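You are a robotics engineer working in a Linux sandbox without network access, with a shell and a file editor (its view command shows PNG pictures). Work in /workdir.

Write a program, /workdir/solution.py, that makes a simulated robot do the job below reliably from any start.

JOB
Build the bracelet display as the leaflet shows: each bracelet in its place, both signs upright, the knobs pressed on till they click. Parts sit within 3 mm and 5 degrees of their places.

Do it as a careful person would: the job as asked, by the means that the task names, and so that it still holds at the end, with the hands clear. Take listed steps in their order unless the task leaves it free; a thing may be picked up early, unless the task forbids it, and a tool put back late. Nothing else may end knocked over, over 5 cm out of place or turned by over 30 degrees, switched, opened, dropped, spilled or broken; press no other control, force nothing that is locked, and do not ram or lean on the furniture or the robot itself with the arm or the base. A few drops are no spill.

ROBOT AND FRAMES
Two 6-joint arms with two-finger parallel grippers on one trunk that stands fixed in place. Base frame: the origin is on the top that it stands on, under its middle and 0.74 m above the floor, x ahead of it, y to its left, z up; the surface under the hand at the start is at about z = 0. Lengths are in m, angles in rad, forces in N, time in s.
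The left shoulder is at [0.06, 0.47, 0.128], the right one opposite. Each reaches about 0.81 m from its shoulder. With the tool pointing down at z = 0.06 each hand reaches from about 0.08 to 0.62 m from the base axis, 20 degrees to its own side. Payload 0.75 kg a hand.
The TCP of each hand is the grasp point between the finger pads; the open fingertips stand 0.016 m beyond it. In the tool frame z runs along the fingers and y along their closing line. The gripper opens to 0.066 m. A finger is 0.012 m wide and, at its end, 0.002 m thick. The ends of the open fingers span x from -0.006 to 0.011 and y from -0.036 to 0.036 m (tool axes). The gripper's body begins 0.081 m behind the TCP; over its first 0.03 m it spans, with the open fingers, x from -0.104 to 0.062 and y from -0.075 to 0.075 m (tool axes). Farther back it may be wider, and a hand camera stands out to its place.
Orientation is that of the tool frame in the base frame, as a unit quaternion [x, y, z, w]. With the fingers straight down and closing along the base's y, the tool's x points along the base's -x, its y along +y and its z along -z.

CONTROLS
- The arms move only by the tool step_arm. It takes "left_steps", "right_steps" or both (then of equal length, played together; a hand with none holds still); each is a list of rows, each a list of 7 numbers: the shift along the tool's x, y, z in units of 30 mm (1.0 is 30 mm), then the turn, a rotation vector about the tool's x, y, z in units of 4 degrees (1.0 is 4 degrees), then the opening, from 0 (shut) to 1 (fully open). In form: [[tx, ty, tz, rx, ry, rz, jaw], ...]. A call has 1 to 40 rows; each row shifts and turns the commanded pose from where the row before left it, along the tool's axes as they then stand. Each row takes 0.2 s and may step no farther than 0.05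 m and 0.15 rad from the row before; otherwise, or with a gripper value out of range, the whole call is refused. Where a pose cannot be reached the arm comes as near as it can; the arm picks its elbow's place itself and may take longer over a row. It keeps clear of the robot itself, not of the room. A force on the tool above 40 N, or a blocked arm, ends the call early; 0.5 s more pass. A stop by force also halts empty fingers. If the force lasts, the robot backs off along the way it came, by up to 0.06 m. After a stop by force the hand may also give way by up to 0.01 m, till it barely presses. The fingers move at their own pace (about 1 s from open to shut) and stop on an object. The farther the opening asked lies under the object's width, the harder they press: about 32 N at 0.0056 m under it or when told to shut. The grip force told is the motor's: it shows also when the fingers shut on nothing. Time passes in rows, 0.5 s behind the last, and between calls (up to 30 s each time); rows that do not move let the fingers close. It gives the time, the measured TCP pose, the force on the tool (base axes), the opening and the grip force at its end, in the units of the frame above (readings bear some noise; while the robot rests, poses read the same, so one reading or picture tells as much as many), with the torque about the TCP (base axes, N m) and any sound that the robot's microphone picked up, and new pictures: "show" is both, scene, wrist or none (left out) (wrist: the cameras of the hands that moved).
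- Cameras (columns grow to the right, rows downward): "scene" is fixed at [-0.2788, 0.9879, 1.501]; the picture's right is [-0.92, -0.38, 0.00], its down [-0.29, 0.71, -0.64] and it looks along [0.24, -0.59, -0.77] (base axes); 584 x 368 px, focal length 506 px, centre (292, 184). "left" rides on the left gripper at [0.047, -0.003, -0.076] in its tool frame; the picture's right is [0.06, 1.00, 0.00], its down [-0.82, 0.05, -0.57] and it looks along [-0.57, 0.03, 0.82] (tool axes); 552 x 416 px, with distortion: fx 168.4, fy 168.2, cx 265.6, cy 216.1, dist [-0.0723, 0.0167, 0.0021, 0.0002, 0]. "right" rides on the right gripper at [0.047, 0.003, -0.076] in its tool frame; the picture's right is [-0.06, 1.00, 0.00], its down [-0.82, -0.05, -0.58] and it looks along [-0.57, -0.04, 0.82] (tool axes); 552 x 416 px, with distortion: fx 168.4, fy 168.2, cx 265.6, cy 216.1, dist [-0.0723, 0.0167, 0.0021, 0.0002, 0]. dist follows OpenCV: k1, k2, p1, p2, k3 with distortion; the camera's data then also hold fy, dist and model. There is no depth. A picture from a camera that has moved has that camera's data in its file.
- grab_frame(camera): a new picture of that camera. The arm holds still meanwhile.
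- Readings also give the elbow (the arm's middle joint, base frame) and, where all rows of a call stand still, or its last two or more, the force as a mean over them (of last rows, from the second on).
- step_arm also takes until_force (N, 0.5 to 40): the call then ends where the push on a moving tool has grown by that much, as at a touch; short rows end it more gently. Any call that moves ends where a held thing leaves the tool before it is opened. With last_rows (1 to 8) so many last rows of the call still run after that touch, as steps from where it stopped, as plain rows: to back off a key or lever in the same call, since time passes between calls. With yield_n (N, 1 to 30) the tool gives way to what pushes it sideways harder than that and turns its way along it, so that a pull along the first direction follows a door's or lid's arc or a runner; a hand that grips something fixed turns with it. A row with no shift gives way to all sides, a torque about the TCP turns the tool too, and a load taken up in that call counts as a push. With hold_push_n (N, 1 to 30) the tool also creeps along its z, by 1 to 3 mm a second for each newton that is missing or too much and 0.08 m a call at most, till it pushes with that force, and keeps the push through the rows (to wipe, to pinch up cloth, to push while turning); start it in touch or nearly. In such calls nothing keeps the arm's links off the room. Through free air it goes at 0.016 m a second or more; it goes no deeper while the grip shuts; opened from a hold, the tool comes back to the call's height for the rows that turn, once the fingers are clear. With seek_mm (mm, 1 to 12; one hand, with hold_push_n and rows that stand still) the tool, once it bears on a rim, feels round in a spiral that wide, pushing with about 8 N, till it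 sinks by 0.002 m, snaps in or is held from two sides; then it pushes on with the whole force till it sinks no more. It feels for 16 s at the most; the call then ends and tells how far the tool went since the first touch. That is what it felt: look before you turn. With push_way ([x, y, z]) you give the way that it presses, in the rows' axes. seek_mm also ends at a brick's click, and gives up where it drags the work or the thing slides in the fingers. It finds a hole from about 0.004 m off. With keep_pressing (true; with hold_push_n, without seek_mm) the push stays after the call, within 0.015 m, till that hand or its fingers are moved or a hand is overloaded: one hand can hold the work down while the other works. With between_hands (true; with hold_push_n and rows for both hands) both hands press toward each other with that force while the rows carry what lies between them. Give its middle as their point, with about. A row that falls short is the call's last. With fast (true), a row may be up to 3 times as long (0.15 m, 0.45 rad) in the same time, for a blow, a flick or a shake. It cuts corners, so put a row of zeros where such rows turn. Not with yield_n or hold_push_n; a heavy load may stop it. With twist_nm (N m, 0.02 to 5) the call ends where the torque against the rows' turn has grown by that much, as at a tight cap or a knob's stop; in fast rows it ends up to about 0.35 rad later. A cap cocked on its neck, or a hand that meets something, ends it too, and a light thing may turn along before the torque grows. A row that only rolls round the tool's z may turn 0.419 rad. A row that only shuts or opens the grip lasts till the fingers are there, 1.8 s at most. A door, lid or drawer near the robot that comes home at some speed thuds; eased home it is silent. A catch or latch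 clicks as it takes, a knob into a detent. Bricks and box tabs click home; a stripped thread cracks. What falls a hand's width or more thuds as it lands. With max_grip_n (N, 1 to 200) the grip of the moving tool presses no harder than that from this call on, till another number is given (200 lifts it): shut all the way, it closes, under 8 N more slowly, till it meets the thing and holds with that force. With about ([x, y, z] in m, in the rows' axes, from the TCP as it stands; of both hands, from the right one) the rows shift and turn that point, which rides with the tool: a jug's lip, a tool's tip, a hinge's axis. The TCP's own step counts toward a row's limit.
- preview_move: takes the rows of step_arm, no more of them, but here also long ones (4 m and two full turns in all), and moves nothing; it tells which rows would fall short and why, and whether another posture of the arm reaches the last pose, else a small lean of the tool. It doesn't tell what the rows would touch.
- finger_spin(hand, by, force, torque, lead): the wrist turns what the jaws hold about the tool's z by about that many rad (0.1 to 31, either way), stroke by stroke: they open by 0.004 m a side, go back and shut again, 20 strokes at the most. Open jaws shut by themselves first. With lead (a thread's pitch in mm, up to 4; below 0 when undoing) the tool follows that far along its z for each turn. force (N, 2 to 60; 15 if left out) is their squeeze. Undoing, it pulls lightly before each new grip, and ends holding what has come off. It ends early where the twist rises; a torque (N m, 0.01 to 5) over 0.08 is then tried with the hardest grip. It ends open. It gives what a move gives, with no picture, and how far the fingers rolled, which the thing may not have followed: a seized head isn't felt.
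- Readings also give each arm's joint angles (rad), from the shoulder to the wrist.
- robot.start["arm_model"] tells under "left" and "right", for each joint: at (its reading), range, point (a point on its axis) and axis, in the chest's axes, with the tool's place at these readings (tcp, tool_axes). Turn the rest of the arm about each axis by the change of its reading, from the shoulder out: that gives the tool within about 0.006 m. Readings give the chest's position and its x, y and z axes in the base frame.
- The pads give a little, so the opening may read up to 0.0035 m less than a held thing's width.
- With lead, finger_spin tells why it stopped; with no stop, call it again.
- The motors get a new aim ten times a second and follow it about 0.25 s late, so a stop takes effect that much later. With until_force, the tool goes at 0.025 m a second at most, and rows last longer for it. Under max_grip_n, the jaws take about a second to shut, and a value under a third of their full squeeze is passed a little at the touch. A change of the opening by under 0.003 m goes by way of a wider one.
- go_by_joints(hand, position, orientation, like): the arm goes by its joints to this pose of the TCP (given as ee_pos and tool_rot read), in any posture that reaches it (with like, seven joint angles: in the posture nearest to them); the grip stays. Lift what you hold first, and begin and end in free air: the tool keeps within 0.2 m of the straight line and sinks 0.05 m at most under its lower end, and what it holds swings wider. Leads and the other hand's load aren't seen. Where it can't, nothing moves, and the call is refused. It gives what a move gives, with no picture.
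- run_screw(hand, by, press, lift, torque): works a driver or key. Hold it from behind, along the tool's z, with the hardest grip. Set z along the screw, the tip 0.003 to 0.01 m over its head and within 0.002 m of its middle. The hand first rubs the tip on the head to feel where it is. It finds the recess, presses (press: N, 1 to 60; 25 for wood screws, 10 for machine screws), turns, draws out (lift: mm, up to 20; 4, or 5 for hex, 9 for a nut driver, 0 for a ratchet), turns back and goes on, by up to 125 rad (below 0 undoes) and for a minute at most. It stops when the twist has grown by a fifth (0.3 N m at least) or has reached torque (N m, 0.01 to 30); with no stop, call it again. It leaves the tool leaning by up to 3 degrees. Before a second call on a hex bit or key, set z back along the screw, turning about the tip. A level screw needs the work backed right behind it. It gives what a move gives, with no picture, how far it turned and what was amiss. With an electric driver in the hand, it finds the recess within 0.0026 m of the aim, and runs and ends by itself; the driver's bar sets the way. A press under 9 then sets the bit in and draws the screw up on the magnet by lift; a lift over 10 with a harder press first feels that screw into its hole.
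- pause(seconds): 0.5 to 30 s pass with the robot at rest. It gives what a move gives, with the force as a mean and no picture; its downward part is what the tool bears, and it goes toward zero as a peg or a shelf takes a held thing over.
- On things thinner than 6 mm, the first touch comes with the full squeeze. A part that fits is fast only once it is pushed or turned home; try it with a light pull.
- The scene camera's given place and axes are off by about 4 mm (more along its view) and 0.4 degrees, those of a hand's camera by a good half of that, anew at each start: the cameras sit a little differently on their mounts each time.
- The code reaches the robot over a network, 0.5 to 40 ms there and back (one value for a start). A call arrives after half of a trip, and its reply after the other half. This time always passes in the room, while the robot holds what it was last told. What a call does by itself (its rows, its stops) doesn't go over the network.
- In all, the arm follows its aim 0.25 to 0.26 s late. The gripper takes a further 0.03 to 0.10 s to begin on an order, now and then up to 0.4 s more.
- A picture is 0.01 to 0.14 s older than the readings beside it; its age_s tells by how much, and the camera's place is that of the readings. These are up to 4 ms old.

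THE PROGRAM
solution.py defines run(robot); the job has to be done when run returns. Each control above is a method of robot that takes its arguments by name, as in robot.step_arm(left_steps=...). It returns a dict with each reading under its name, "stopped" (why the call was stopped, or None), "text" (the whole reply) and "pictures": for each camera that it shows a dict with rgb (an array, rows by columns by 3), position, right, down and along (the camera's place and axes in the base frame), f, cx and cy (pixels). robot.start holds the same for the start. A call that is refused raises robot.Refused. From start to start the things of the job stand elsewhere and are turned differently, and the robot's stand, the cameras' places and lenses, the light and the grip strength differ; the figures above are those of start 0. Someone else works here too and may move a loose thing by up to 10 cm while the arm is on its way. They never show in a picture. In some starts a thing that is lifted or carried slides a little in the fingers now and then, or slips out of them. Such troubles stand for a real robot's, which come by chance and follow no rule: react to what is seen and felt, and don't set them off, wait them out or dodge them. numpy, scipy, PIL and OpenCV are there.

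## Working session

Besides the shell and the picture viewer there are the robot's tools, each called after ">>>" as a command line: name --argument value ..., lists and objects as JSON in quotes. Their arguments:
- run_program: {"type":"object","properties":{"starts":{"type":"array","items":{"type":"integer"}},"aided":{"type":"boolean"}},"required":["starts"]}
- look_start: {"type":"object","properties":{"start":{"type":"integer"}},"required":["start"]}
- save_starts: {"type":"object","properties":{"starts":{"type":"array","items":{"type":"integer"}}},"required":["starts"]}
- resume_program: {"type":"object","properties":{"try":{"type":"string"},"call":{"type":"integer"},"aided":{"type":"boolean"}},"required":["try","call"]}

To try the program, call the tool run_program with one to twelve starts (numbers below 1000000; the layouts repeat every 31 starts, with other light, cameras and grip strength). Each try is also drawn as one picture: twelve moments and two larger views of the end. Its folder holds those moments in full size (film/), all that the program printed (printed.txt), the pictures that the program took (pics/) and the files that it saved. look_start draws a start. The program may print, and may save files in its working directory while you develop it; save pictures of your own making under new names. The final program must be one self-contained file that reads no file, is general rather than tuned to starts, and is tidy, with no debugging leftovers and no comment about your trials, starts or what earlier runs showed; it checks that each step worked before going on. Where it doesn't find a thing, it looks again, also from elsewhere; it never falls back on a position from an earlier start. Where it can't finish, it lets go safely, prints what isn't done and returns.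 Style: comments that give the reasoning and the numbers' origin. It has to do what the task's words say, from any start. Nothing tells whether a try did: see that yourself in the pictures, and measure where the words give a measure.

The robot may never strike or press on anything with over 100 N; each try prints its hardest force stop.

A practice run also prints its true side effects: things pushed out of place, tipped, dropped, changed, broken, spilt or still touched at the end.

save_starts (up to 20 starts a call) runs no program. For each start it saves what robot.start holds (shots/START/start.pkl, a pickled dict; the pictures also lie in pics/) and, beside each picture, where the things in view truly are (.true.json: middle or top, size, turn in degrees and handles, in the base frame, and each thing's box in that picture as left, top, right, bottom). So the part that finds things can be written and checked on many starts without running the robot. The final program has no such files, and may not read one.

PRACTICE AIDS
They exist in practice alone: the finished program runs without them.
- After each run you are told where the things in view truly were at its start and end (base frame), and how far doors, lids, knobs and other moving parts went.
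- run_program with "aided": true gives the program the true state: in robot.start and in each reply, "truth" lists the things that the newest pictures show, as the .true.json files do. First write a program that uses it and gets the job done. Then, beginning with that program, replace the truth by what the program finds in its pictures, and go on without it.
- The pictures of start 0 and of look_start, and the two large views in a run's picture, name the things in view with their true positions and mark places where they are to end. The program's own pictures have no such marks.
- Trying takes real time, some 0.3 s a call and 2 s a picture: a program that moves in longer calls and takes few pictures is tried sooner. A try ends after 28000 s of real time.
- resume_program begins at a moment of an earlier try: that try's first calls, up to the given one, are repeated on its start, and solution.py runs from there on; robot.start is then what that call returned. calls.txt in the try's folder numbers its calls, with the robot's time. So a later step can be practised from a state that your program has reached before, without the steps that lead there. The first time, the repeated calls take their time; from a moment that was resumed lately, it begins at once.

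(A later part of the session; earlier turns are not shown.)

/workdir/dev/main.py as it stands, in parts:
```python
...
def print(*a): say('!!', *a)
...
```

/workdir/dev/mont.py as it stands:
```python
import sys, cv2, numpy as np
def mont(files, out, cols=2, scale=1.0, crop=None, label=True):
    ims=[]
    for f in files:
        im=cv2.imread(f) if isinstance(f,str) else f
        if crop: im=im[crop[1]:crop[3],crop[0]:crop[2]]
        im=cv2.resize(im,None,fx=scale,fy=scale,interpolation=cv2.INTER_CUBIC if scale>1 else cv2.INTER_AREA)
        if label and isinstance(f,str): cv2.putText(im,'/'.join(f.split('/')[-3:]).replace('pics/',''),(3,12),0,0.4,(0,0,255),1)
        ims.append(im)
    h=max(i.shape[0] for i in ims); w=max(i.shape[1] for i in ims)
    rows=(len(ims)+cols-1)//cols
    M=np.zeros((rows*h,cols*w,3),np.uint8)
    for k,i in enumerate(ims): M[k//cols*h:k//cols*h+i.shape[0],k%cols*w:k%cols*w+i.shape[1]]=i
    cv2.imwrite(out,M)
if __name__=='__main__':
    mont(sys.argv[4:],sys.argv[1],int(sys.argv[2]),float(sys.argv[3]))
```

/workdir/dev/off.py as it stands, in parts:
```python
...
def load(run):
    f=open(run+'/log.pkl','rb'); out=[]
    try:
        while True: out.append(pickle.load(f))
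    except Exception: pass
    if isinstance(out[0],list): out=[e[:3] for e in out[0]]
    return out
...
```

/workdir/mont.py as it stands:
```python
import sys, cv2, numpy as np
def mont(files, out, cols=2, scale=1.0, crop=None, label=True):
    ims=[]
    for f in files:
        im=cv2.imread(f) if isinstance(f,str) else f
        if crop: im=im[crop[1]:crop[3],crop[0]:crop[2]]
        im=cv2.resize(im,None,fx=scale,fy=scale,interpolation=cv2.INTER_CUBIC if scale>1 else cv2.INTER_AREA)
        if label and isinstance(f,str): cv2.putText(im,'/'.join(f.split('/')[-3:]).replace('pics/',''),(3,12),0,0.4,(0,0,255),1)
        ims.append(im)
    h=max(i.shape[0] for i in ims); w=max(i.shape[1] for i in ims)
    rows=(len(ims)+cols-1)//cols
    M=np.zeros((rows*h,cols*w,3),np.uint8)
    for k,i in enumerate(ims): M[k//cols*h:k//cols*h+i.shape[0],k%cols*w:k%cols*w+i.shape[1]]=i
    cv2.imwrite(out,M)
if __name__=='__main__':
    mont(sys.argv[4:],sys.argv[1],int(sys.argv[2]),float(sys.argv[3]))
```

>>> run_program --starts '[230,233,235,251,262,263,264,265,266,267,268,269]' --aided true

```text
start 230: the program ran to its end; ended at 725 s after 594 calls; force stops 0; side effects: none; picture: runs/049_start230/film.png
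truly, at the start (base frame, m): display base middle [0.376, -0.083, 0.022], turned -90.0 degrees; display roll middle [0.156, 0.245, 0.049], turned 173.0 degrees; display roll middle [0.451, -0.396, 0.049], turned 126.0 degrees; purple bracelet middle [0.061, -0.249, 0.009], turned 1.0 degrees; teal bracelet middle [0.138, 0.058, 0.009], turned -118.0 degrees; pink bracelet middle [0.449, -0.267, 0.009], turned 178.0 degrees; yellow bracelet middle [0.427, 0.12, 0.009], turned -4.0 degrees; white bracelet middle [0.312, 0.115, 0.009], turned 26.0 degrees; grey bracelet middle [0.325, -0.267, 0.009], turned 31.0 degrees; top bar middle [0.121, -0.108, 0.01], turned -120.0 degrees; header sign middle [0.259, -0.375, 0.035], turned -70.0 degrees; price sign middle [0.203, -0.396, 0.03], turned -70.0 degrees; brass knob middle [0.427, 0.254, 0.011], turned 4.0 degrees; brass knob middle [0.276, 0.217, 0.011], turned -139.0 degrees; hand crank middle [0.404, 0.32, 0.031], turned -180.0 degrees; bar rest middle [0.188, -0.153, 0.006], turned -61.0 degrees
truly, at the end (base frame, m): display base middle [0.376, -0.083, 0.022], turned -90.0 degrees; display roll middle [0.39, -0.021, 0.071], turned -153.0 degrees; display roll middle [0.39, -0.145, 0.071], turned -165.0 degrees; purple bracelet middle [0.388, -0.023, 0.031], turned -157.0 degrees; teal bracelet middle [0.387, -0.144, 0.031], turned 154.0 degrees; pink bracelet middle [0.387, -0.021, 0.049], turned -180.0 degrees; yellow bracelet middle [0.385, -0.145, 0.049], turned -180.0 degrees; white bracelet middle [0.312, 0.115, 0.009], turned 26.0 degrees; grey bracelet middle [0.325, -0.267, 0.009], turned 31.0 degrees; top bar middle [0.121, -0.108, 0.01], turned -120.0 degrees; header sign middle [0.259, -0.375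, 0.035], turned -70.0 degrees; price sign middle [0.203, -0.396, 0.03], turned -70.0 degrees; brass knob middle [0.427, 0.254, 0.011], turned 4.0 degrees; brass knob middle [0.276, 0.217, 0.011], turned -139.0 degrees; cover plate middle [0.26, 0.397, 0.013], turned -90.0 degrees; sign holder middle [0.231, -0.386, 0.01], turned -70.0 degrees

start 233: the program ran to its end; ended at 951 s after 760 calls; force stops 0; side effects: none; picture: runs/049_start233/film.png
truly, at the start (base frame, m): display base middle [0.344, -0.094, 0.022], turned -90.0 degrees; display roll middle [0.39, 0.182, 0.049], turned -175.0 degrees; display roll middle [0.476, -0.054, 0.049], turned 32.0 degrees; purple bracelet middle [0.14, -0.284, 0.009], turned 3.0 degrees; teal bracelet middle [0.383, 0.096, 0.009], turned 154.0 degrees; pink bracelet middle [0.406, -0.341, 0.009], turned 10.0 degrees; yellow bracelet middle [0.551, 0.213, 0.009], turned 167.0 degrees; white bracelet middle [0.207, 0.23, 0.009], turned -133.0 degrees; grey bracelet middle [0.086, -0.121, 0.009], turned -1.0 degrees; top bar middle [0.185, 0.066, 0.01], turned -148.0 degrees; header sign middle [0.292, -0.363, 0.035], turned -79.0 degrees; price sign middle [0.233, -0.374, 0.03], turned -79.0 degrees; brass knob middle [0.328, 0.175, 0.011], turned -153.0 degrees; brass knob middle [0.467, 0.044, 0.011], turned -77.0 degrees; bar rest middle [0.21, -0.08, 0.006], turned -90.0 degrees; hand crank middle [0.404, 0.32, 0.031], turned -180.0 degrees
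truly, at the end (base frame, m): display base middle [0.344, -0.094, 0.022], turned -90.0 degrees; display roll middle [0.359, -0.032, 0.071], turned -159.0 degrees; display roll middle [0.358, -0.156, 0.071], turned -78.0 degrees; purple bracelet middle [0.355, -0.033, 0.031], turned -155.0 degrees; teal bracelet middle [0.356, -0.154, 0.031], turned 153.0 degrees; pink bracelet middle [0.355, -0.032, 0.049], turned -180.0 degrees; yellow bracelet middle [0.355, -0.156, 0.049], turned 179.0 degrees; white bracelet middle [0.207, 0.23, 0.009], turned -133.0 degrees; grey bracelet middle [0.086, -0.121, 0.009], turned -1.0 degrees; top bar middle [0.185, 0.066, 0.01], turned -148.0 degrees; header sign middle [0.292, -0.363, 0.035], turned -79.0 degrees; price sign middle [0.233, -0.374, 0.03], turned -79.0 degrees; brass knob middle [0.328, 0.175, 0.011], turned -153.0 degrees; brass knob middle [0.468, 0.045, 0.011], turned -76.0 degrees; cover plate middle [0.26, 0.397, 0.013], turned -90.0 degrees; sign holder middle [0.263, -0.368, 0.01], turned -79.0 degrees

start 235: the program ran to its end; ended at 724 s after 615 calls; force stops 0; side effects: none; picture: runs/049_start235/film.png
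truly, at the start (base frame, m): display base middle [0.354, -0.079, 0.022], turned -90.0 degrees; display roll middle [0.417, 0.234, 0.049], turned -150.0 degrees; display roll middle [0.473, -0.08, 0.049], turned -40.0 degrees; purple bracelet middle [0.107, -0.298, 0.009], turned -153.0 degrees; teal bracelet middle [0.141, 0.056, 0.009], turned -80.0 degrees; pink bracelet middle [0.414, -0.251, 0.009], turned 101.0 degrees; yellow bracelet middle [0.446, 0.098, 0.009], turned -19.0 degrees; white bracelet middle [0.27, 0.143, 0.009], turned -107.0 degrees; grey bracelet middle [0.228, -0.251, 0.009], turned -179.0 degrees; top bar middle [0.135, -0.088, 0.01], turned -70.0 degrees; header sign middle [0.298, -0.36, 0.035], turned -91.0 degrees; price sign middle [0.238, -0.359, 0.03], turned -91.0 degrees; brass knob middle [0.112, 0.125, 0.011], turned 9.0 degrees; brass knob middle [0.239, 0.049, 0.011], turned -159.0 degrees; bar rest middle [0.2, -0.086, 0.006], turned -99.0 degrees; leaflet middle [0.619, -0.075, 0.133], turned -90.0 degrees
truly, at the end (base frame, m): display base middle [0.329, -0.02, 0.022], turned -90.0 degrees; display roll middle [0.344, 0.042, 0.071], turned -144.0 degrees; display roll middle [0.343, -0.082, 0.071], turned -147.0 degrees; purple bracelet middle [0.341, 0.039, 0.031], turned -156.0 degrees; teal bracelet middle [0.341, -0.08, 0.031], turned 154.0 degrees; pink bracelet middle [0.341, 0.041, 0.049], turned 179.0 degrees; yellow bracelet middle [0.339, -0.081, 0.049], turned 179.0 degrees; white bracelet middle [0.27, 0.143, 0.009], turned -107.0 degrees; grey bracelet middle [0.228, -0.251, 0.009], turned -179.0 degrees; top bar middle [0.135, -0.088, 0.01], turned -70.0 degrees; header sign middle [0.298, -0.36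, 0.035], turned -91.0 degrees; price sign middle [0.238, -0.359, 0.03], turned -91.0 degrees; brass knob middle [0.112, 0.125, 0.011], turned 9.0 degrees; brass knob middle [0.239, 0.049, 0.011], turned -159.0 degrees; cover plate middle [0.26, 0.397, 0.013], turned -90.0 degrees; sign holder middle [0.268, -0.36, 0.01], turned -91.0 degrees

start 251: the program ran to its end; ended at 812 s after 726 calls; force stops 0; side effects: none; picture: runs/049_start251/film.png
truly, at the start (base frame, m): display base middle [0.329, -0.089, 0.022], turned -84.0 degrees; display roll middle [0.222, 0.217, 0.049], turned -112.0 degrees; display roll middle [0.396, -0.26, 0.049], turned -112.0 degrees; purple bracelet middle [0.331, -0.434, 0.009], turned -174.0 degrees; teal bracelet middle [0.078, 0.119, 0.009], turned -17.0 degrees; pink bracelet middle [0.052, -0.219, 0.009], turned -169.0 degrees; yellow bracelet middle [0.422, 0.236, 0.009], turned 167.0 degrees; white bracelet middle [0.184, 0.094, 0.009], turned -127.0 degrees; grey bracelet middle [0.21, -0.285, 0.009], turned 164.0 degrees; top bar middle [0.153, -0.136, 0.022], turned -169.0 degrees; header sign middle [0.239, -0.398, 0.035], turned -66.0 degrees; price sign middle [0.185, -0.423, 0.03], turned -66.0 degrees; brass knob middle [0.1, 0.024, 0.011], turned -13.0 degrees; brass knob middle [0.143, 0.004, 0.011], turned 83.0 degrees; leaflet middle [0.581, -0.116, 0.133], turned -89.0 degrees; bar rest middle [0.164, -0.091, 0.006], turned -92.0 degrees
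truly, at the end (base frame, m): display base middle [0.329, -0.088, 0.022], turned -84.0 degrees; display roll middle [0.336, -0.025, 0.071], turned -83.0 degrees; display roll middle [0.35, -0.148, 0.071], turned -111.0 degrees; purple bracelet middle [0.334, -0.027, 0.031], turned -150.0 degrees; teal bracelet middle [0.347, -0.148, 0.031], turned 160.0 degrees; pink bracelet middle [0.333, -0.026, 0.049], turned -175.0 degrees; yellow bracelet middle [0.347, -0.149, 0.049], turned -175.0 degrees; white bracelet middle [0.333, -0.025, 0.067], turned 161.0 degrees; grey bracelet middle [0.347, -0.15, 0.067], turned -149.0 degrees; top bar middle [0.343, -0.087, 0.11], turned -84.0 degrees; header sign middle [0.343, -0.088, 0.135], turned 96.0 degrees; price sign middle [0.285, -0.093, 0.042], turned 97.0 degrees; brass knob middle [0.336, -0.025, 0.121], turned -80.0 degrees; brass knob middle [0.35, -0.148, 0.121], turned 103.0 degrees; cord hook middle [0.34, 0.475, 0.029], turned -90.0 degrees; cord hook middle [0.34, 0.425, 0.029], turned -90.0 degrees

start 262: the program ran to its end; ended at 826 s after 711 calls; force stops 0; side effects: none; picture: runs/049_start262/film.png
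truly, at the start (base frame, m): display base middle [0.336, -0.084, 0.022], turned -94.0 degrees; display roll middle [0.466, 0.105, 0.049], turned 95.0 degrees; display roll middle [0.46, -0.048, 0.049], turned 171.0 degrees; purple bracelet middle [0.104, -0.207, 0.009], turned -97.0 degrees; teal bracelet middle [0.205, 0.019, 0.009], turned 26.0 degrees; pink bracelet middle [0.445, -0.265, 0.009], turned 121.0 degrees; yellow bracelet middle [0.36, 0.17, 0.009], turned 177.0 degrees; white bracelet middle [0.576, 0.2, 0.009], turned -44.0 degrees; grey bracelet middle [0.409, -0.435, 0.009], turned -159.0 degrees; top bar middle [0.195, -0.147, 0.022], turned -91.0 degrees; header sign middle [0.34, -0.313, 0.035], turned -114.0 degrees; price sign middle [0.285, -0.288, 0.03], turned -114.0 degrees; brass knob middle [0.124, -0.037, 0.011], turned 134.0 degrees; brass knob middle [0.405, 0.092, 0.011], turned 158.0 degrees; sign holder middle [0.312, -0.3, 0.01], turned -114.0 degrees; hand crank middle [0.404, 0.32, 0.031], turned -180.0 degrees
truly, at the end (base frame, m): display base middle [0.336, -0.084, 0.022], turned -94.0 degrees; display roll middle [0.354, -0.022, 0.071], turned 81.0 degrees; display roll middle [0.346, -0.146, 0.071], turned 170.0 degrees; purple bracelet middle [0.351, -0.025, 0.031], turned -159.0 degrees; teal bracelet middle [0.344, -0.145, 0.031], turned 152.0 degrees; pink bracelet middle [0.352, -0.023, 0.049], turned 176.0 degrees; yellow bracelet middle [0.342, -0.147, 0.049], turned 176.0 degrees; white bracelet middle [0.35, -0.022, 0.067], turned 149.0 degrees; grey bracelet middle [0.343, -0.148, 0.067], turned -159.0 degrees; top bar middle [0.35, -0.084, 0.11], turned 86.0 degrees; header sign middle [0.35, -0.083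, 0.135], turned 86.0 degrees; price sign middle [0.292, -0.08, 0.042], turned 86.0 degrees; brass knob middle [0.346, -0.146, 0.121], turned 127.0 degrees; brass knob middle [0.354, -0.022, 0.121], turned 159.0 degrees; cover plate middle [0.26, 0.397, 0.013], turned -90.0 degrees; cord hook middle [0.39, 0.475, 0.029], turned -90.0 degrees

start 263: the program ran to its end; ended at 785 s after 690 calls; force stops 0; side effects: none; picture: runs/049_start263/film.png
truly, at the start (base frame, m): display base middle [0.336, -0.08, 0.022], turned -86.0 degrees; display roll middle [0.09, 0.094, 0.049], turned 143.0 degrees; display roll middle [0.481, -0.104, 0.049], turned -152.0 degrees; purple bracelet middle [0.203, -0.253, 0.009], turned 48.0 degrees; teal bracelet middle [0.131, 0.278, 0.009], turned 113.0 degrees; pink bracelet middle [0.475, -0.2, 0.009], turned 101.0 degrees; yellow bracelet middle [0.295, 0.192, 0.009], turned 27.0 degrees; white bracelet middle [0.478, 0.184, 0.009], turned 169.0 degrees; grey bracelet middle [0.354, -0.341, 0.009], turned 101.0 degrees; top bar middle [0.172, 0.007, 0.022], turned 100.0 degrees; header sign middle [0.241, -0.365, 0.035], turned -84.0 degrees; price sign middle [0.181, -0.371, 0.03], turned -84.0 degrees; brass knob middle [0.38, 0.196, 0.011], turned -83.0 degrees; brass knob middle [0.44, 0.012, 0.011], turned -142.0 degrees; bar rest middle [0.196, -0.024, 0.006], turned -77.0 degrees; hand crank middle [0.404, 0.32, 0.031], turned -180.0 degrees
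truly, at the end (base frame, m): display base middle [0.336, -0.08, 0.022], turned -86.0 degrees; display roll middle [0.346, -0.018, 0.071], turned 145.0 degrees; display roll middle [0.354, -0.141, 0.071], turned -154.0 degrees; purple bracelet middle [0.343, -0.02, 0.031], turned -151.0 degrees; teal bracelet middle [0.352, -0.141, 0.031], turned 158.0 degrees; pink bracelet middle [0.343, -0.018, 0.049], turned -177.0 degrees; yellow bracelet middle [0.35, -0.141, 0.049], turned -177.0 degrees; white bracelet middle [0.343, -0.017, 0.067], turned 158.0 degrees; grey bracelet middle [0.35, -0.143, 0.067], turned -151.0 degrees; top bar middle [0.35, -0.079, 0.11], turned 94.0 degrees; header sign middle [0.35, -0.078, 0.135], turned 94.0 degrees; price sign middle [0.292, -0.083, 0.042], turned 94.0 degrees; brass knob middle [0.346, -0.018, 0.121], turned -36.0 degrees; brass knob middle [0.354, -0.141, 0.121], turned -141.0 degrees; cover plate middle [0.26, 0.397, 0.013], turned -90.0 degrees; sign holder middle [0.211, -0.368, 0.01], turned -84.0 degrees

start 264: the program ran to its end; ended at 847 s after 726 calls; force stops 0; side effects: none; picture: runs/049_start264/film.png
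truly, at the start (base frame, m): display base middle [0.344, -0.094, 0.022], turned -90.0 degrees; display roll middle [0.39, 0.181, 0.049], turned -175.0 degrees; display roll middle [0.476, -0.055, 0.049], turned 32.0 degrees; purple bracelet middle [0.14, -0.284, 0.009], turned 3.0 degrees; teal bracelet middle [0.383, 0.096, 0.009], turned 154.0 degrees; pink bracelet middle [0.406, -0.342, 0.009], turned 10.0 degrees; yellow bracelet middle [0.551, 0.213, 0.009], turned 167.0 degrees; white bracelet middle [0.207, 0.229, 0.009], turned -133.0 degrees; grey bracelet middle [0.086, -0.121, 0.009], turned -1.0 degrees; top bar middle [0.185, 0.066, 0.01], turned -148.0 degrees; header sign middle [0.292, -0.363, 0.035], turned -79.0 degrees; price sign middle [0.233, -0.374, 0.03], turned -79.0 degrees; brass knob middle [0.328, 0.175, 0.011], turned -153.0 degrees; brass knob middle [0.467, 0.044, 0.011], turned -77.0 degrees; hand crank middle [0.404, 0.32, 0.031], turned -180.0 degrees; bar rest middle [0.21, -0.08, 0.006], turned -90.0 degrees
truly, at the end (base frame, m): display base middle [0.344, -0.094, 0.022], turned -90.0 degrees; display roll middle [0.358, -0.032, 0.071], turned -159.0 degrees; display roll middle [0.358, -0.156, 0.071], turned 13.0 degrees; purple bracelet middle [0.355, -0.034, 0.031], turned -155.0 degrees; teal bracelet middle [0.355, -0.155, 0.031], turned 153.0 degrees; pink bracelet middle [0.355, -0.033, 0.049], turned 180.0 degrees; yellow bracelet middle [0.355, -0.157, 0.049], turned 179.0 degrees; white bracelet middle [0.356, -0.032, 0.067], turned 155.0 degrees; grey bracelet middle [0.356, -0.157, 0.067], turned -155.0 degrees; top bar middle [0.358, -0.094, 0.11], turned -90.0 degrees; header sign middle [0.358, -0.094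, 0.135], turned 89.0 degrees; price sign middle [0.3, -0.094, 0.042], turned 91.0 degrees; brass knob middle [0.358, -0.032, 0.121], turned -91.0 degrees; brass knob middle [0.358, -0.156, 0.121], turned -73.0 degrees; cover plate middle [0.26, 0.397, 0.013], turned -90.0 degrees; sign holder middle [0.263, -0.368, 0.01], turned -79.0 degrees

start 265: the program ran to its end; ended at 776 s after 687 calls; force stops 0; side effects: none; picture: runs/049_start265/film.png
truly, at the start (base frame, m): display base middle [0.348, -0.082, 0.022], turned -88.0 degrees; display roll middle [0.138, 0.242, 0.049], turned -130.0 degrees; display roll middle [0.474, -0.066, 0.049], turned 142.0 degrees; purple bracelet middle [0.34, -0.453, 0.009], turned -148.0 degrees; teal bracelet middle [0.331, 0.117, 0.009], turned 143.0 degrees; pink bracelet middle [0.535, -0.362, 0.009], turned 125.0 degrees; yellow bracelet middle [0.126, 0.137, 0.009], turned -119.0 degrees; white bracelet middle [0.437, 0.183, 0.009], turned -87.0 degrees; grey bracelet middle [0.175, -0.267, 0.009], turned -155.0 degrees; top bar middle [0.133, -0.103, 0.019], turned 47.0 degrees; header sign middle [0.345, -0.313, 0.035], turned -58.0 degrees; price sign middle [0.294, -0.345, 0.03], turned -58.0 degrees; brass knob middle [0.477, 0.099, 0.011], turned 153.0 degrees; brass knob middle [0.159, 0.021, 0.011], turned 54.0 degrees; bar rest middle [0.173, -0.083, 0.006], turned -103.0 degrees; sign holder middle [0.32, -0.329, 0.01], turned -58.0 degrees
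truly, at the end (base frame, m): display base middle [0.348, -0.083, 0.022], turned -88.0 degrees; display roll middle [0.36, -0.02, 0.071], turned -93.0 degrees; display roll middle [0.364, -0.144, 0.071], turned 151.0 degrees; purple bracelet middle [0.358, -0.022, 0.031], turned -154.0 degrees; teal bracelet middle [0.362, -0.143, 0.031], turned 157.0 degrees; pink bracelet middle [0.357, -0.02, 0.049], turned -178.0 degrees; yellow bracelet middle [0.362, -0.144, 0.049], turned -178.0 degrees; white bracelet middle [0.358, -0.021, 0.067], turned 156.0 degrees; grey bracelet middle [0.362, -0.146, 0.067], turned -153.0 degrees; top bar middle [0.362, -0.081, 0.11], turned 92.0 degrees; header sign middle [0.362, -0.081, 0.135], turned 92.0 degrees; price sign middle [0.304, -0.083, 0.042], turned 92.0 degrees; brass knob middle [0.36, -0.02, 0.121], turned 90.0 degrees; brass knob middle [0.364, -0.144, 0.121], turned 55.0 degrees; cover plate middle [0.26, 0.397, 0.013], turned -90.0 degrees; cord hook middle [0.39, 0.425, 0.029], turned -90.0 degrees

start 266: the program ran to its end; ended at 741 s after 635 calls; force stops 0; side effects: none; picture: runs/049_start266/film.png
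truly, at the start (base frame, m): display base middle [0.354, -0.079, 0.022], turned -90.0 degrees; display roll middle [0.417, 0.234, 0.049], turned -150.0 degrees; display roll middle [0.473, -0.08, 0.049], turned -40.0 degrees; purple bracelet middle [0.107, -0.298, 0.009], turned -154.0 degrees; teal bracelet middle [0.141, 0.056, 0.009], turned -80.0 degrees; pink bracelet middle [0.414, -0.251, 0.009], turned 101.0 degrees; yellow bracelet middle [0.446, 0.097, 0.009], turned -19.0 degrees; white bracelet middle [0.27, 0.143, 0.009], turned -107.0 degrees; grey bracelet middle [0.228, -0.251, 0.009], turned -179.0 degrees; top bar middle [0.134, -0.088, 0.01], turned -70.0 degrees; header sign middle [0.298, -0.36, 0.035], turned -91.0 degrees; price sign middle [0.238, -0.359, 0.03], turned -91.0 degrees; brass knob middle [0.112, 0.125, 0.011], turned 9.0 degrees; brass knob middle [0.239, 0.049, 0.011], turned -159.0 degrees; sign holder middle [0.268, -0.36, 0.01], turned -91.0 degrees; hand crank middle [0.404, 0.32, 0.031], turned -180.0 degrees
truly, at the end (base frame, m): display base middle [0.354, -0.079, 0.022], turned -90.0 degrees; display roll middle [0.368, -0.017, 0.071], turned -151.0 degrees; display roll middle [0.368, -0.141, 0.071], turned -47.0 degrees; purple bracelet middle [0.365, -0.017, 0.031], turned -155.0 degrees; teal bracelet middle [0.366, -0.14, 0.031], turned 155.0 degrees; pink bracelet middle [0.366, -0.017, 0.049], turned -180.0 degrees; yellow bracelet middle [0.365, -0.141, 0.049], turned -180.0 degrees; white bracelet middle [0.365, -0.015, 0.067], turned 155.0 degrees; grey bracelet middle [0.366, -0.142, 0.067], turned -154.0 degrees; top bar middle [0.369, -0.078, 0.11], turned -90.0 degrees; header sign middle [0.368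, -0.078, 0.135], turned 90.0 degrees; price sign middle [0.31, -0.079, 0.042], turned 90.0 degrees; brass knob middle [0.368, -0.017, 0.121], turned -18.0 degrees; brass knob middle [0.368, -0.141, 0.121], turned -128.0 degrees; cover plate middle [0.26, 0.397, 0.013], turned -90.0 degrees; sign holder middle [0.268, -0.36, 0.01], turned -91.0 degrees

start 267: the program ran to its end; ended at 711 s after 614 calls; force stops 0; side effects: none; picture: runs/049_start267/film.png
truly, at the start (base frame, m): display base middle [0.369, -0.073, 0.022], turned -86.0 degrees; display roll middle [0.276, 0.258, 0.049], turned 98.0 degrees; display roll middle [0.481, -0.113, 0.049], turned 165.0 degrees; purple bracelet middle [0.481, -0.377, 0.009], turned 44.0 degrees; teal bracelet middle [0.081, 0.086, 0.009], turned -108.0 degrees; pink bracelet middle [0.469, -0.27, 0.009], turned -82.0 degrees; yellow bracelet middle [0.195, 0.157, 0.009], turned -26.0 degrees; white bracelet middle [0.232, 0.056, 0.009], turned 163.0 degrees; grey bracelet middle [0.226, -0.42, 0.009], turned -141.0 degrees; top bar middle [0.119, -0.085, 0.01], turned -67.0 degrees; header sign middle [0.331, -0.265, 0.035], turned -81.0 degrees; price sign middle [0.271, -0.274, 0.03], turned -81.0 degrees; brass knob middle [0.388, 0.176, 0.011], turned 35.0 degrees; brass knob middle [0.323, 0.143, 0.011], turned -180.0 degrees; sign holder middle [0.301, -0.27, 0.01], turned -81.0 degrees; bar rest middle [0.21, -0.08, 0.006], turned -90.0 degrees
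truly, at the end (base frame, m): display base middle [0.369, -0.073, 0.022], turned -86.0 degrees; display roll middle [0.379, -0.01, 0.071], turned 116.0 degrees; display roll middle [0.387, -0.134, 0.071], turned 165.0 degrees; purple bracelet middle [0.376, -0.012, 0.031], turned -152.0 degrees; teal bracelet middle [0.384, -0.132, 0.031], turned 157.0 degrees; pink bracelet middle [0.377, -0.009, 0.049], turned -176.0 degrees; yellow bracelet middle [0.383, -0.132, 0.049], turned -178.0 degrees; white bracelet middle [0.377, -0.009, 0.067], turned 159.0 degrees; grey bracelet middle [0.385, -0.134, 0.067], turned -152.0 degrees; top bar middle [0.383, -0.072, 0.11], turned -86.0 degrees; header sign middle [0.382, -0.071, 0.135], turned 94.0 degrees; price sign middle [0.325, -0.076, 0.042], turned 94.0 degrees; brass knob middle [0.379, -0.01, 0.121], turned 65.0 degrees; brass knob middle [0.387, -0.134, 0.121], turned -152.0 degrees; cover plate middle [0.26, 0.397, 0.013], turned -90.0 degrees; cord hook middle [0.39, 0.425, 0.029], turned -90.0 degrees

start 268: the program ran to its end; ended at 729 s after 636 calls; force stops 0; side effects: none; picture: runs/049_start268/film.png
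truly, at the start (base frame, m): display base middle [0.339, -0.079, 0.022], turned -85.0 degrees; display roll middle [0.341, 0.241, 0.049], turned -62.0 degrees; display roll middle [0.414, -0.428, 0.049], turned -6.0 degrees; purple bracelet middle [0.143, -0.2, 0.009], turned -145.0 degrees; teal bracelet middle [0.167, 0.039, 0.009], turned 142.0 degrees; pink bracelet middle [0.44, -0.273, 0.009], turned 4.0 degrees; yellow bracelet middle [0.455, 0.099, 0.009], turned -18.0 degrees; white bracelet middle [0.31, 0.132, 0.009], turned 23.0 degrees; grey bracelet middle [0.331, -0.262, 0.009], turned 29.0 degrees; top bar middle [0.462, -0.058, 0.01], turned -94.0 degrees; header sign middle [0.352, -0.381, 0.035], turned -81.0 degrees; price sign middle [0.293, -0.39, 0.03], turned -81.0 degrees; brass knob middle [0.466, 0.181, 0.011], turned 145.0 degrees; brass knob middle [0.13, -0.055, 0.011], turned -103.0 degrees; bar rest middle [0.21, -0.08, 0.006], turned -90.0 degrees; hand crank middle [0.404, 0.32, 0.031], turned -180.0 degrees
truly, at the end (base frame, m): display base middle [0.339, -0.079, 0.022], turned -85.0 degrees; display roll middle [0.347, -0.016, 0.071], turned -43.0 degrees; display roll middle [0.359, -0.14, 0.071], turned -7.0 degrees; purple bracelet middle [0.345, -0.017, 0.031], turned -149.0 degrees; teal bracelet middle [0.356, -0.138, 0.031], turned 160.0 degrees; pink bracelet middle [0.344, -0.017, 0.049], turned -175.0 degrees; yellow bracelet middle [0.356, -0.14, 0.049], turned -175.0 degrees; white bracelet middle [0.345, -0.015, 0.067], turned 160.0 degrees; grey bracelet middle [0.357, -0.142, 0.067], turned -150.0 degrees; top bar middle [0.353, -0.077, 0.11], turned -85.0 degrees; header sign middle [0.353, -0.076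, 0.135], turned 95.0 degrees; price sign middle [0.296, -0.083, 0.042], turned 95.0 degrees; brass knob middle [0.347, -0.016, 0.121], turned 151.0 degrees; brass knob middle [0.359, -0.14, 0.121], turned 174.0 degrees; cover plate middle [0.26, 0.397, 0.013], turned -90.0 degrees; sign holder middle [0.321, -0.386, 0.01], turned -81.0 degrees

start 269: the program ran to its end; ended at 815 s after 699 calls; force stops 0; side effects: none; picture: runs/049_start269/film.png
truly, at the start (base frame, m): display base middle [0.398, -0.089, 0.022], turned -91.0 degrees; display roll middle [0.329, 0.085, 0.049], turned 125.0 degrees; display roll middle [0.5, -0.312, 0.049], turned 19.0 degrees; purple bracelet middle [0.239, -0.196, 0.009], turned 153.0 degrees; teal bracelet middle [0.068, 0.101, 0.009], turned 102.0 degrees; pink bracelet middle [0.39, -0.464, 0.009], turned 86.0 degrees; yellow bracelet middle [0.421, 0.099, 0.009], turned -19.0 degrees; white bracelet middle [0.187, 0.062, 0.009], turned 153.0 degrees; grey bracelet middle [0.397, -0.285, 0.009], turned 180.0 degrees; top bar middle [0.106, -0.098, 0.01], turned -95.0 degrees; header sign middle [0.301, -0.334, 0.035], turned -119.0 degrees; price sign middle [0.248, -0.305, 0.03], turned -119.0 degrees; brass knob middle [0.467, 0.178, 0.011], turned -153.0 degrees; brass knob middle [0.188, 0.241, 0.011], turned -26.0 degrees; bar rest middle [0.21, -0.08, 0.006], turned -90.0 degrees; sign holder middle [0.274, -0.319, 0.01], turned -119.0 degrees
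truly, at the end (base frame, m): display base middle [0.34, -0.063, 0.022], turned -92.0 degrees; display roll middle [0.356, -0.001, 0.071], turned -172.0 degrees; display roll middle [0.351, -0.125, 0.071], turned 30.0 degrees; purple bracelet middle [0.354, -0.002, 0.031], turned -157.0 degrees; teal bracelet middle [0.349, -0.123, 0.031], turned 152.0 degrees; pink bracelet middle [0.352, -0.002, 0.049], turned 178.0 degrees; yellow bracelet middle [0.349, -0.125, 0.049], turned 178.0 degrees; white bracelet middle [0.353, 0.0, 0.067], turned 153.0 degrees; grey bracelet middle [0.35, -0.126, 0.067], turned -157.0 degrees; top bar middle [0.354, -0.063, 0.11], turned 88.0 degrees; header sign middle [0.354, -0.062, 0.135], turned 88.0 degrees; price sign middle [0.295, -0.062, 0.042], turned 88.0 degrees; brass knob middle [0.351, -0.125, 0.121], turned 115.0 degrees; brass knob middle [0.356, -0.001, 0.121], turned 91.0 degrees; cover plate middle [0.26, 0.397, 0.013], turned -90.0 degrees; cord hook middle [0.39, 0.375, 0.029], turned -90.0 degrees
```

```bash
cd /workdir; for s in 230 233 235 251 262 263 264 265 266 267 268 269; do echo "== $s"; grep '^!!' runs/049_start$s/out.txt | grep -v 'RESULT\|injected\|Not done\|DROP' | cut -c4-70 | tr '\n' ';' | cut -c1-600; echo; grep VERDICT runs/049_start$s/out.txt | sed 's/VERDICT//; s/[a-z]\{3,4\} \+//g' | cut -c1-170; done
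```

```text
== 230
display roll: it isn't where it was;find display roll [406.0 -180.1 38.8] T[-0.9 0.5 -0.2]t99;find purple bracelet [257.3 -70.4 0.0] T[-0.6 1.4 0.2]y-1t180;find teal bracelet [246.4 -15.0 0.0] T[-2.8 -2.1 0.1]y-86t180;pink bracelet: it isn't where it was;find pink bracelet [442.2 -55.1 16.7] T[-4.7 -0.7 5.3]y170t37;

 0.0/0/-0/0 0.0/0/0/0 1.1/0/-2/180 0.4/0/-1/180 0.0/0/0/0 2.0/0/0/0 157.0/-58/-129/0 140.8/-58/-174/0 270.2/-100/-30/0 263.9/-110/-0/0 379.5/-110/-0/0 338.4/-12/20/0 320.
== 233
display roll: it isn't where it was;find display roll [367.2 -150.0 38.4] T[0.1 -1.1 1.7]t90;display roll: it isn't where it was;find display roll [59.7 158.0 17.8] T[-0.1 -0.6 1.2]t90;purple bracelet: it isn't where it was;find purple bracelet [325.9 -92.3 27.1] T[-0.3 0.3 0.4]y2t10;find teal bracelet [437.4 20.9 9.9] T[0.7 -0.6 0.3]y2t161;find pink bracelet [417.2 -298.9 0.0] T[0.8 0.9 -2.0]y-1;

 1.0/0/0/0 0.0/0/-0/0 0.4/0/0/0 0.9/0/-2/180 0.0/0/0/0 0.1/0/-1/0 303.3/-58/72/0 277.2/-58/154/0 235.6/-100/-58/0 134.3/-110/-0/0 229.1/-110/-0/0 287.8/-12/11/0 277.0/-10
== 235
display roll: it isn't where it was;find display roll [361.7 -81.4 22.7] T[-0.5 0.1 -0.2];find purple bracelet [429.8 -203.5 9.7] T[-1.9 -1.4 1.2]y-2t19;find teal bracelet [227.0 -2.2 0.0] T[0.6 1.3 1.3]y-1;teal bracelet: the fingers are held up;teal bracelet: the fingers are held up;teal bracelet: the fingers are held up;teal bracelet: the fingers are held up;teal bracelet: the fingers are held up;find pink bracelet [414.0 -249.8 0.0] T[-1.5 -0.8 -0.9]y-1;

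 1.0/0/0/0 0.0/0/0/0 1.9/0/-1/0 1.0/0/-1/0 1.5/0/-1/0 1.4/0/-1/0 126.5/-58/98/0 202.7/-58/-24/0 218.8/-100/20/0 104.2/-110/0/0 167.3/-110/0/0 342.2/-12/-1/0 343.0/-100/-1
== 251
brass knob: it doesn't go into its place;The display is built.;

 0.5/0/0/0 0.6/0/0/0 0.6/0/-1/0 0.9/0/-1/0 1.0/0/-1/0 0.8/0/-1/0 1.3/0/0/0 0.3/0/0/0 0.5/0/0/0 0.5/0/0/0 0.6/0/0/0 0.4/0/1/0 1.5/0/0/0
== 262
The display is built.;

 1.2/0/-0/0 0.9/0/-0/0 0.9/0/0/0 1.1/0/1/0 0.7/0/0/0 0.8/0/0/0 1.8/0/-2/0 0.2/0/0/0 1.0/0/0/0 1.2/0/-0/0 0.9/0/-0/0 1.0/0/0/0 2.0/0/0/0
== 263
The display is built.;

 0.9/0/0/0 0.3/0/0/0 1.4/0/0/0 1.3/0/-1/0 0.8/0/-1/0 1.3/0/-1/0 1.0/0/-1/0 1.8/0/0/0 0.0/0/0/0 0.9/0/0/0 0.3/0/0/0 0.4/0/0/0 1.0/0/0/0
== 264
display roll: it isn't in the fingers;The display is built.;

 0.0/0/0/0 0.0/0/-0/0 0.8/0/0/0 0.5/0/-2/0 1.0/0/0/0 1.1/0/-1/0 1.5/0/0/0 0.8/0/0/0 0.0/0/0/0 0.0/0/-0/0 0.0/0/0/0 0.5/0/1/0 0.0/0/-1/0
== 265
purple bracelet: it isn't where it was;find purple bracelet [429.6 -494.2 0.0] T[0.1 0.5 1.2]y2;The display is built.;

 0.6/0/-0/0 0.5/0/-0/0 0.9/0/-1/0 0.7/0/0/0 0.7/0/0/0 1.0/0/0/0 1.9/0/-1/0 0.5/0/0/0 1.5/0/0/0 0.6/0/-0/0 0.5/0/-0/0 1.6/0/0/0 1.5/0/0/0
== 266
The display is built.;

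 0.0/0/-0/0 0.0/0/-0/0 1.3/0/0/0 0.8/0/0/0 1.0/0/0/0 0.0/0/0/0 0.8/0/0/0 0.8/0/1/0 1.4/0/0/0 0.0/0/-0/0 0.0/0/0/0 0.5/0/0/0 1.0/0/0/0
== 267
The display is built.;

 0.4/0/0/0 0.3/0/-0/0 0.4/0/-1/0 0.9/0/-2/0 1.9/0/0/0 2.4/0/-2/0 1.2/0/0/0 1.3/0/-1/0 0.0/0/0/0 0.4/0/0/0 0.3/0/-0/0 0.4/0/0/0 1.4/0/0/0
== 268
The display is built.;

 0.5/0/-0/0 0.8/0/0/0 0.6/0/1/0 0.7/0/0/0 0.9/0/0/0 0.7/0/0/0 0.3/0/0/0 1.6/0/0/0 0.8/0/0/0 0.5/0/-0/0 0.8/0/0/0 1.3/0/0/0 1.8/0/0/0
== 269
find base [341.6 -61.8 -0.1];The display is built.;

 0.5/0/-0/0 0.9/0/0/0 0.9/0/0/0 1.1/0/-1/0 1.3/0/0/0 0.4/0/0/0 0.5/0/0/0 1.1/0/0/0 0.5/0/0/0 0.5/0/0/0 0.9/0/-0/0 0.8/0/0/0 1.5/0/0/0
```

```bash
cd /workdir/dev && cat > t152.py <<'E'
# when did the base move?
from off import *
for run in sys.argv[1:]:
    last=None; note=''; n=0; print(run)
    for e in load('/workdir/runs/'+run):
        if e[0]=='note': note='%s %s #%d'%(e[2]['what'],e[2]['thing'],e[2]['k']); continue
        if e[0]=='refused': continue
        n+=1; r=e[2]; t=r.get('truth') or []; t=t['things'] if isinstance(t,dict) else t
        for b in [x for x in t if x['name']=='display base']:
            c=np.r_[b['centre'][:2],b['yaw']/1e3]*1e3
            if last is not None and np.abs(c-last).max()>2: print('  call',n,'t %.1f'%r['t'],'after',note,last,'->',c)
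            last=c
E
python3 t152.py 049_start235 049_start269
```

```text
049_start235
  call 42 t 78.5 after  [354. -79. -90.] -> [329. -20. -90.]
049_start269
  call 64 t 98.5 after last display roll #2 [398. -89. -91.] -> [341. -64. -94.]
  call 108 t 151.0 after base base #8 [339. -60. -92.] -> [341. -63. -93.]
  call 109 t 152.3 after base base #8 [341. -63. -93.] -> [340. -59. -92.]
  call 110 t 153.8 after base base #8 [340. -59. -92.] -> [339. -63. -92.]
```

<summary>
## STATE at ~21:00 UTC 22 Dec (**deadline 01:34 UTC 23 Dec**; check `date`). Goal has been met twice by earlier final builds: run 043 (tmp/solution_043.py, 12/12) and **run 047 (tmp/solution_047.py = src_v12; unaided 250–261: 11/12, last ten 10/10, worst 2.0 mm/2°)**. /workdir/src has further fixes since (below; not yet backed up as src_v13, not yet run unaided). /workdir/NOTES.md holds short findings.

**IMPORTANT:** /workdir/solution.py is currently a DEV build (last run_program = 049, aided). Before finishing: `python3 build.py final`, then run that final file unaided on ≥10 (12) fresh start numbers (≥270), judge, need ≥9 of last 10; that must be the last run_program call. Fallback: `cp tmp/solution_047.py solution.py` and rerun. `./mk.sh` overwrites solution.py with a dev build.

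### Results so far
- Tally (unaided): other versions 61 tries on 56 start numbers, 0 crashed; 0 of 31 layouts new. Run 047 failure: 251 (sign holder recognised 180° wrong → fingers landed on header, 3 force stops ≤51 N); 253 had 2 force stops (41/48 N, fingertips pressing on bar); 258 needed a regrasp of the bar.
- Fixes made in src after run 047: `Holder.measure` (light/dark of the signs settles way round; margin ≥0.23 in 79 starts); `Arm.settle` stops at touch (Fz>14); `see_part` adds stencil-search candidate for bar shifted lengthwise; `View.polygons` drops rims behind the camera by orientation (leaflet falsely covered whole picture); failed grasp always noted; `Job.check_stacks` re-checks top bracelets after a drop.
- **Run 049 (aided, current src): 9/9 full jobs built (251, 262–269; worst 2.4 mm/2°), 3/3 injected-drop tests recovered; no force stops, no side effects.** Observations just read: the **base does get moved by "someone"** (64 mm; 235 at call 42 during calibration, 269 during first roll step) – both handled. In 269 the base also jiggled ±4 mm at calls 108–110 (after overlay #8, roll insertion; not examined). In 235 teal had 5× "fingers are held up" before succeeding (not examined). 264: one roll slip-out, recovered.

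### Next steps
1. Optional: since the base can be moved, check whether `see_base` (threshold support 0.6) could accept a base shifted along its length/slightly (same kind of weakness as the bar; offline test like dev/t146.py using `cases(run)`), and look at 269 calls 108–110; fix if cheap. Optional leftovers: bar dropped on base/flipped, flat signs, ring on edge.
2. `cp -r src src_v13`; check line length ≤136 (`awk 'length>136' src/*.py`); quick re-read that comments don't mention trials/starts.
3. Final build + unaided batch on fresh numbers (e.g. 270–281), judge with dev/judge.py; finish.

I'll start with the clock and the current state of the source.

```bash
cd /workdir && wc -l src/*.py && ls runs | tail -15
```

```text
   143 src/10_core.py
   270 src/20_pictures.py
   142 src/22_ringfit.py
   478 src/25_parts.py
   210 src/30_arm.py
   101 src/40_calibration.py
   214 src/50_world.py
   173 src/60_eyes.py
   370 src/70_job.py
  2101 total
048_start251
048_start253
048_start258
049_start230
049_start233
049_start235
049_start251
049_start262
049_start263
049_start264
049_start265
049_start266
049_start267
049_start268
049_start269
```

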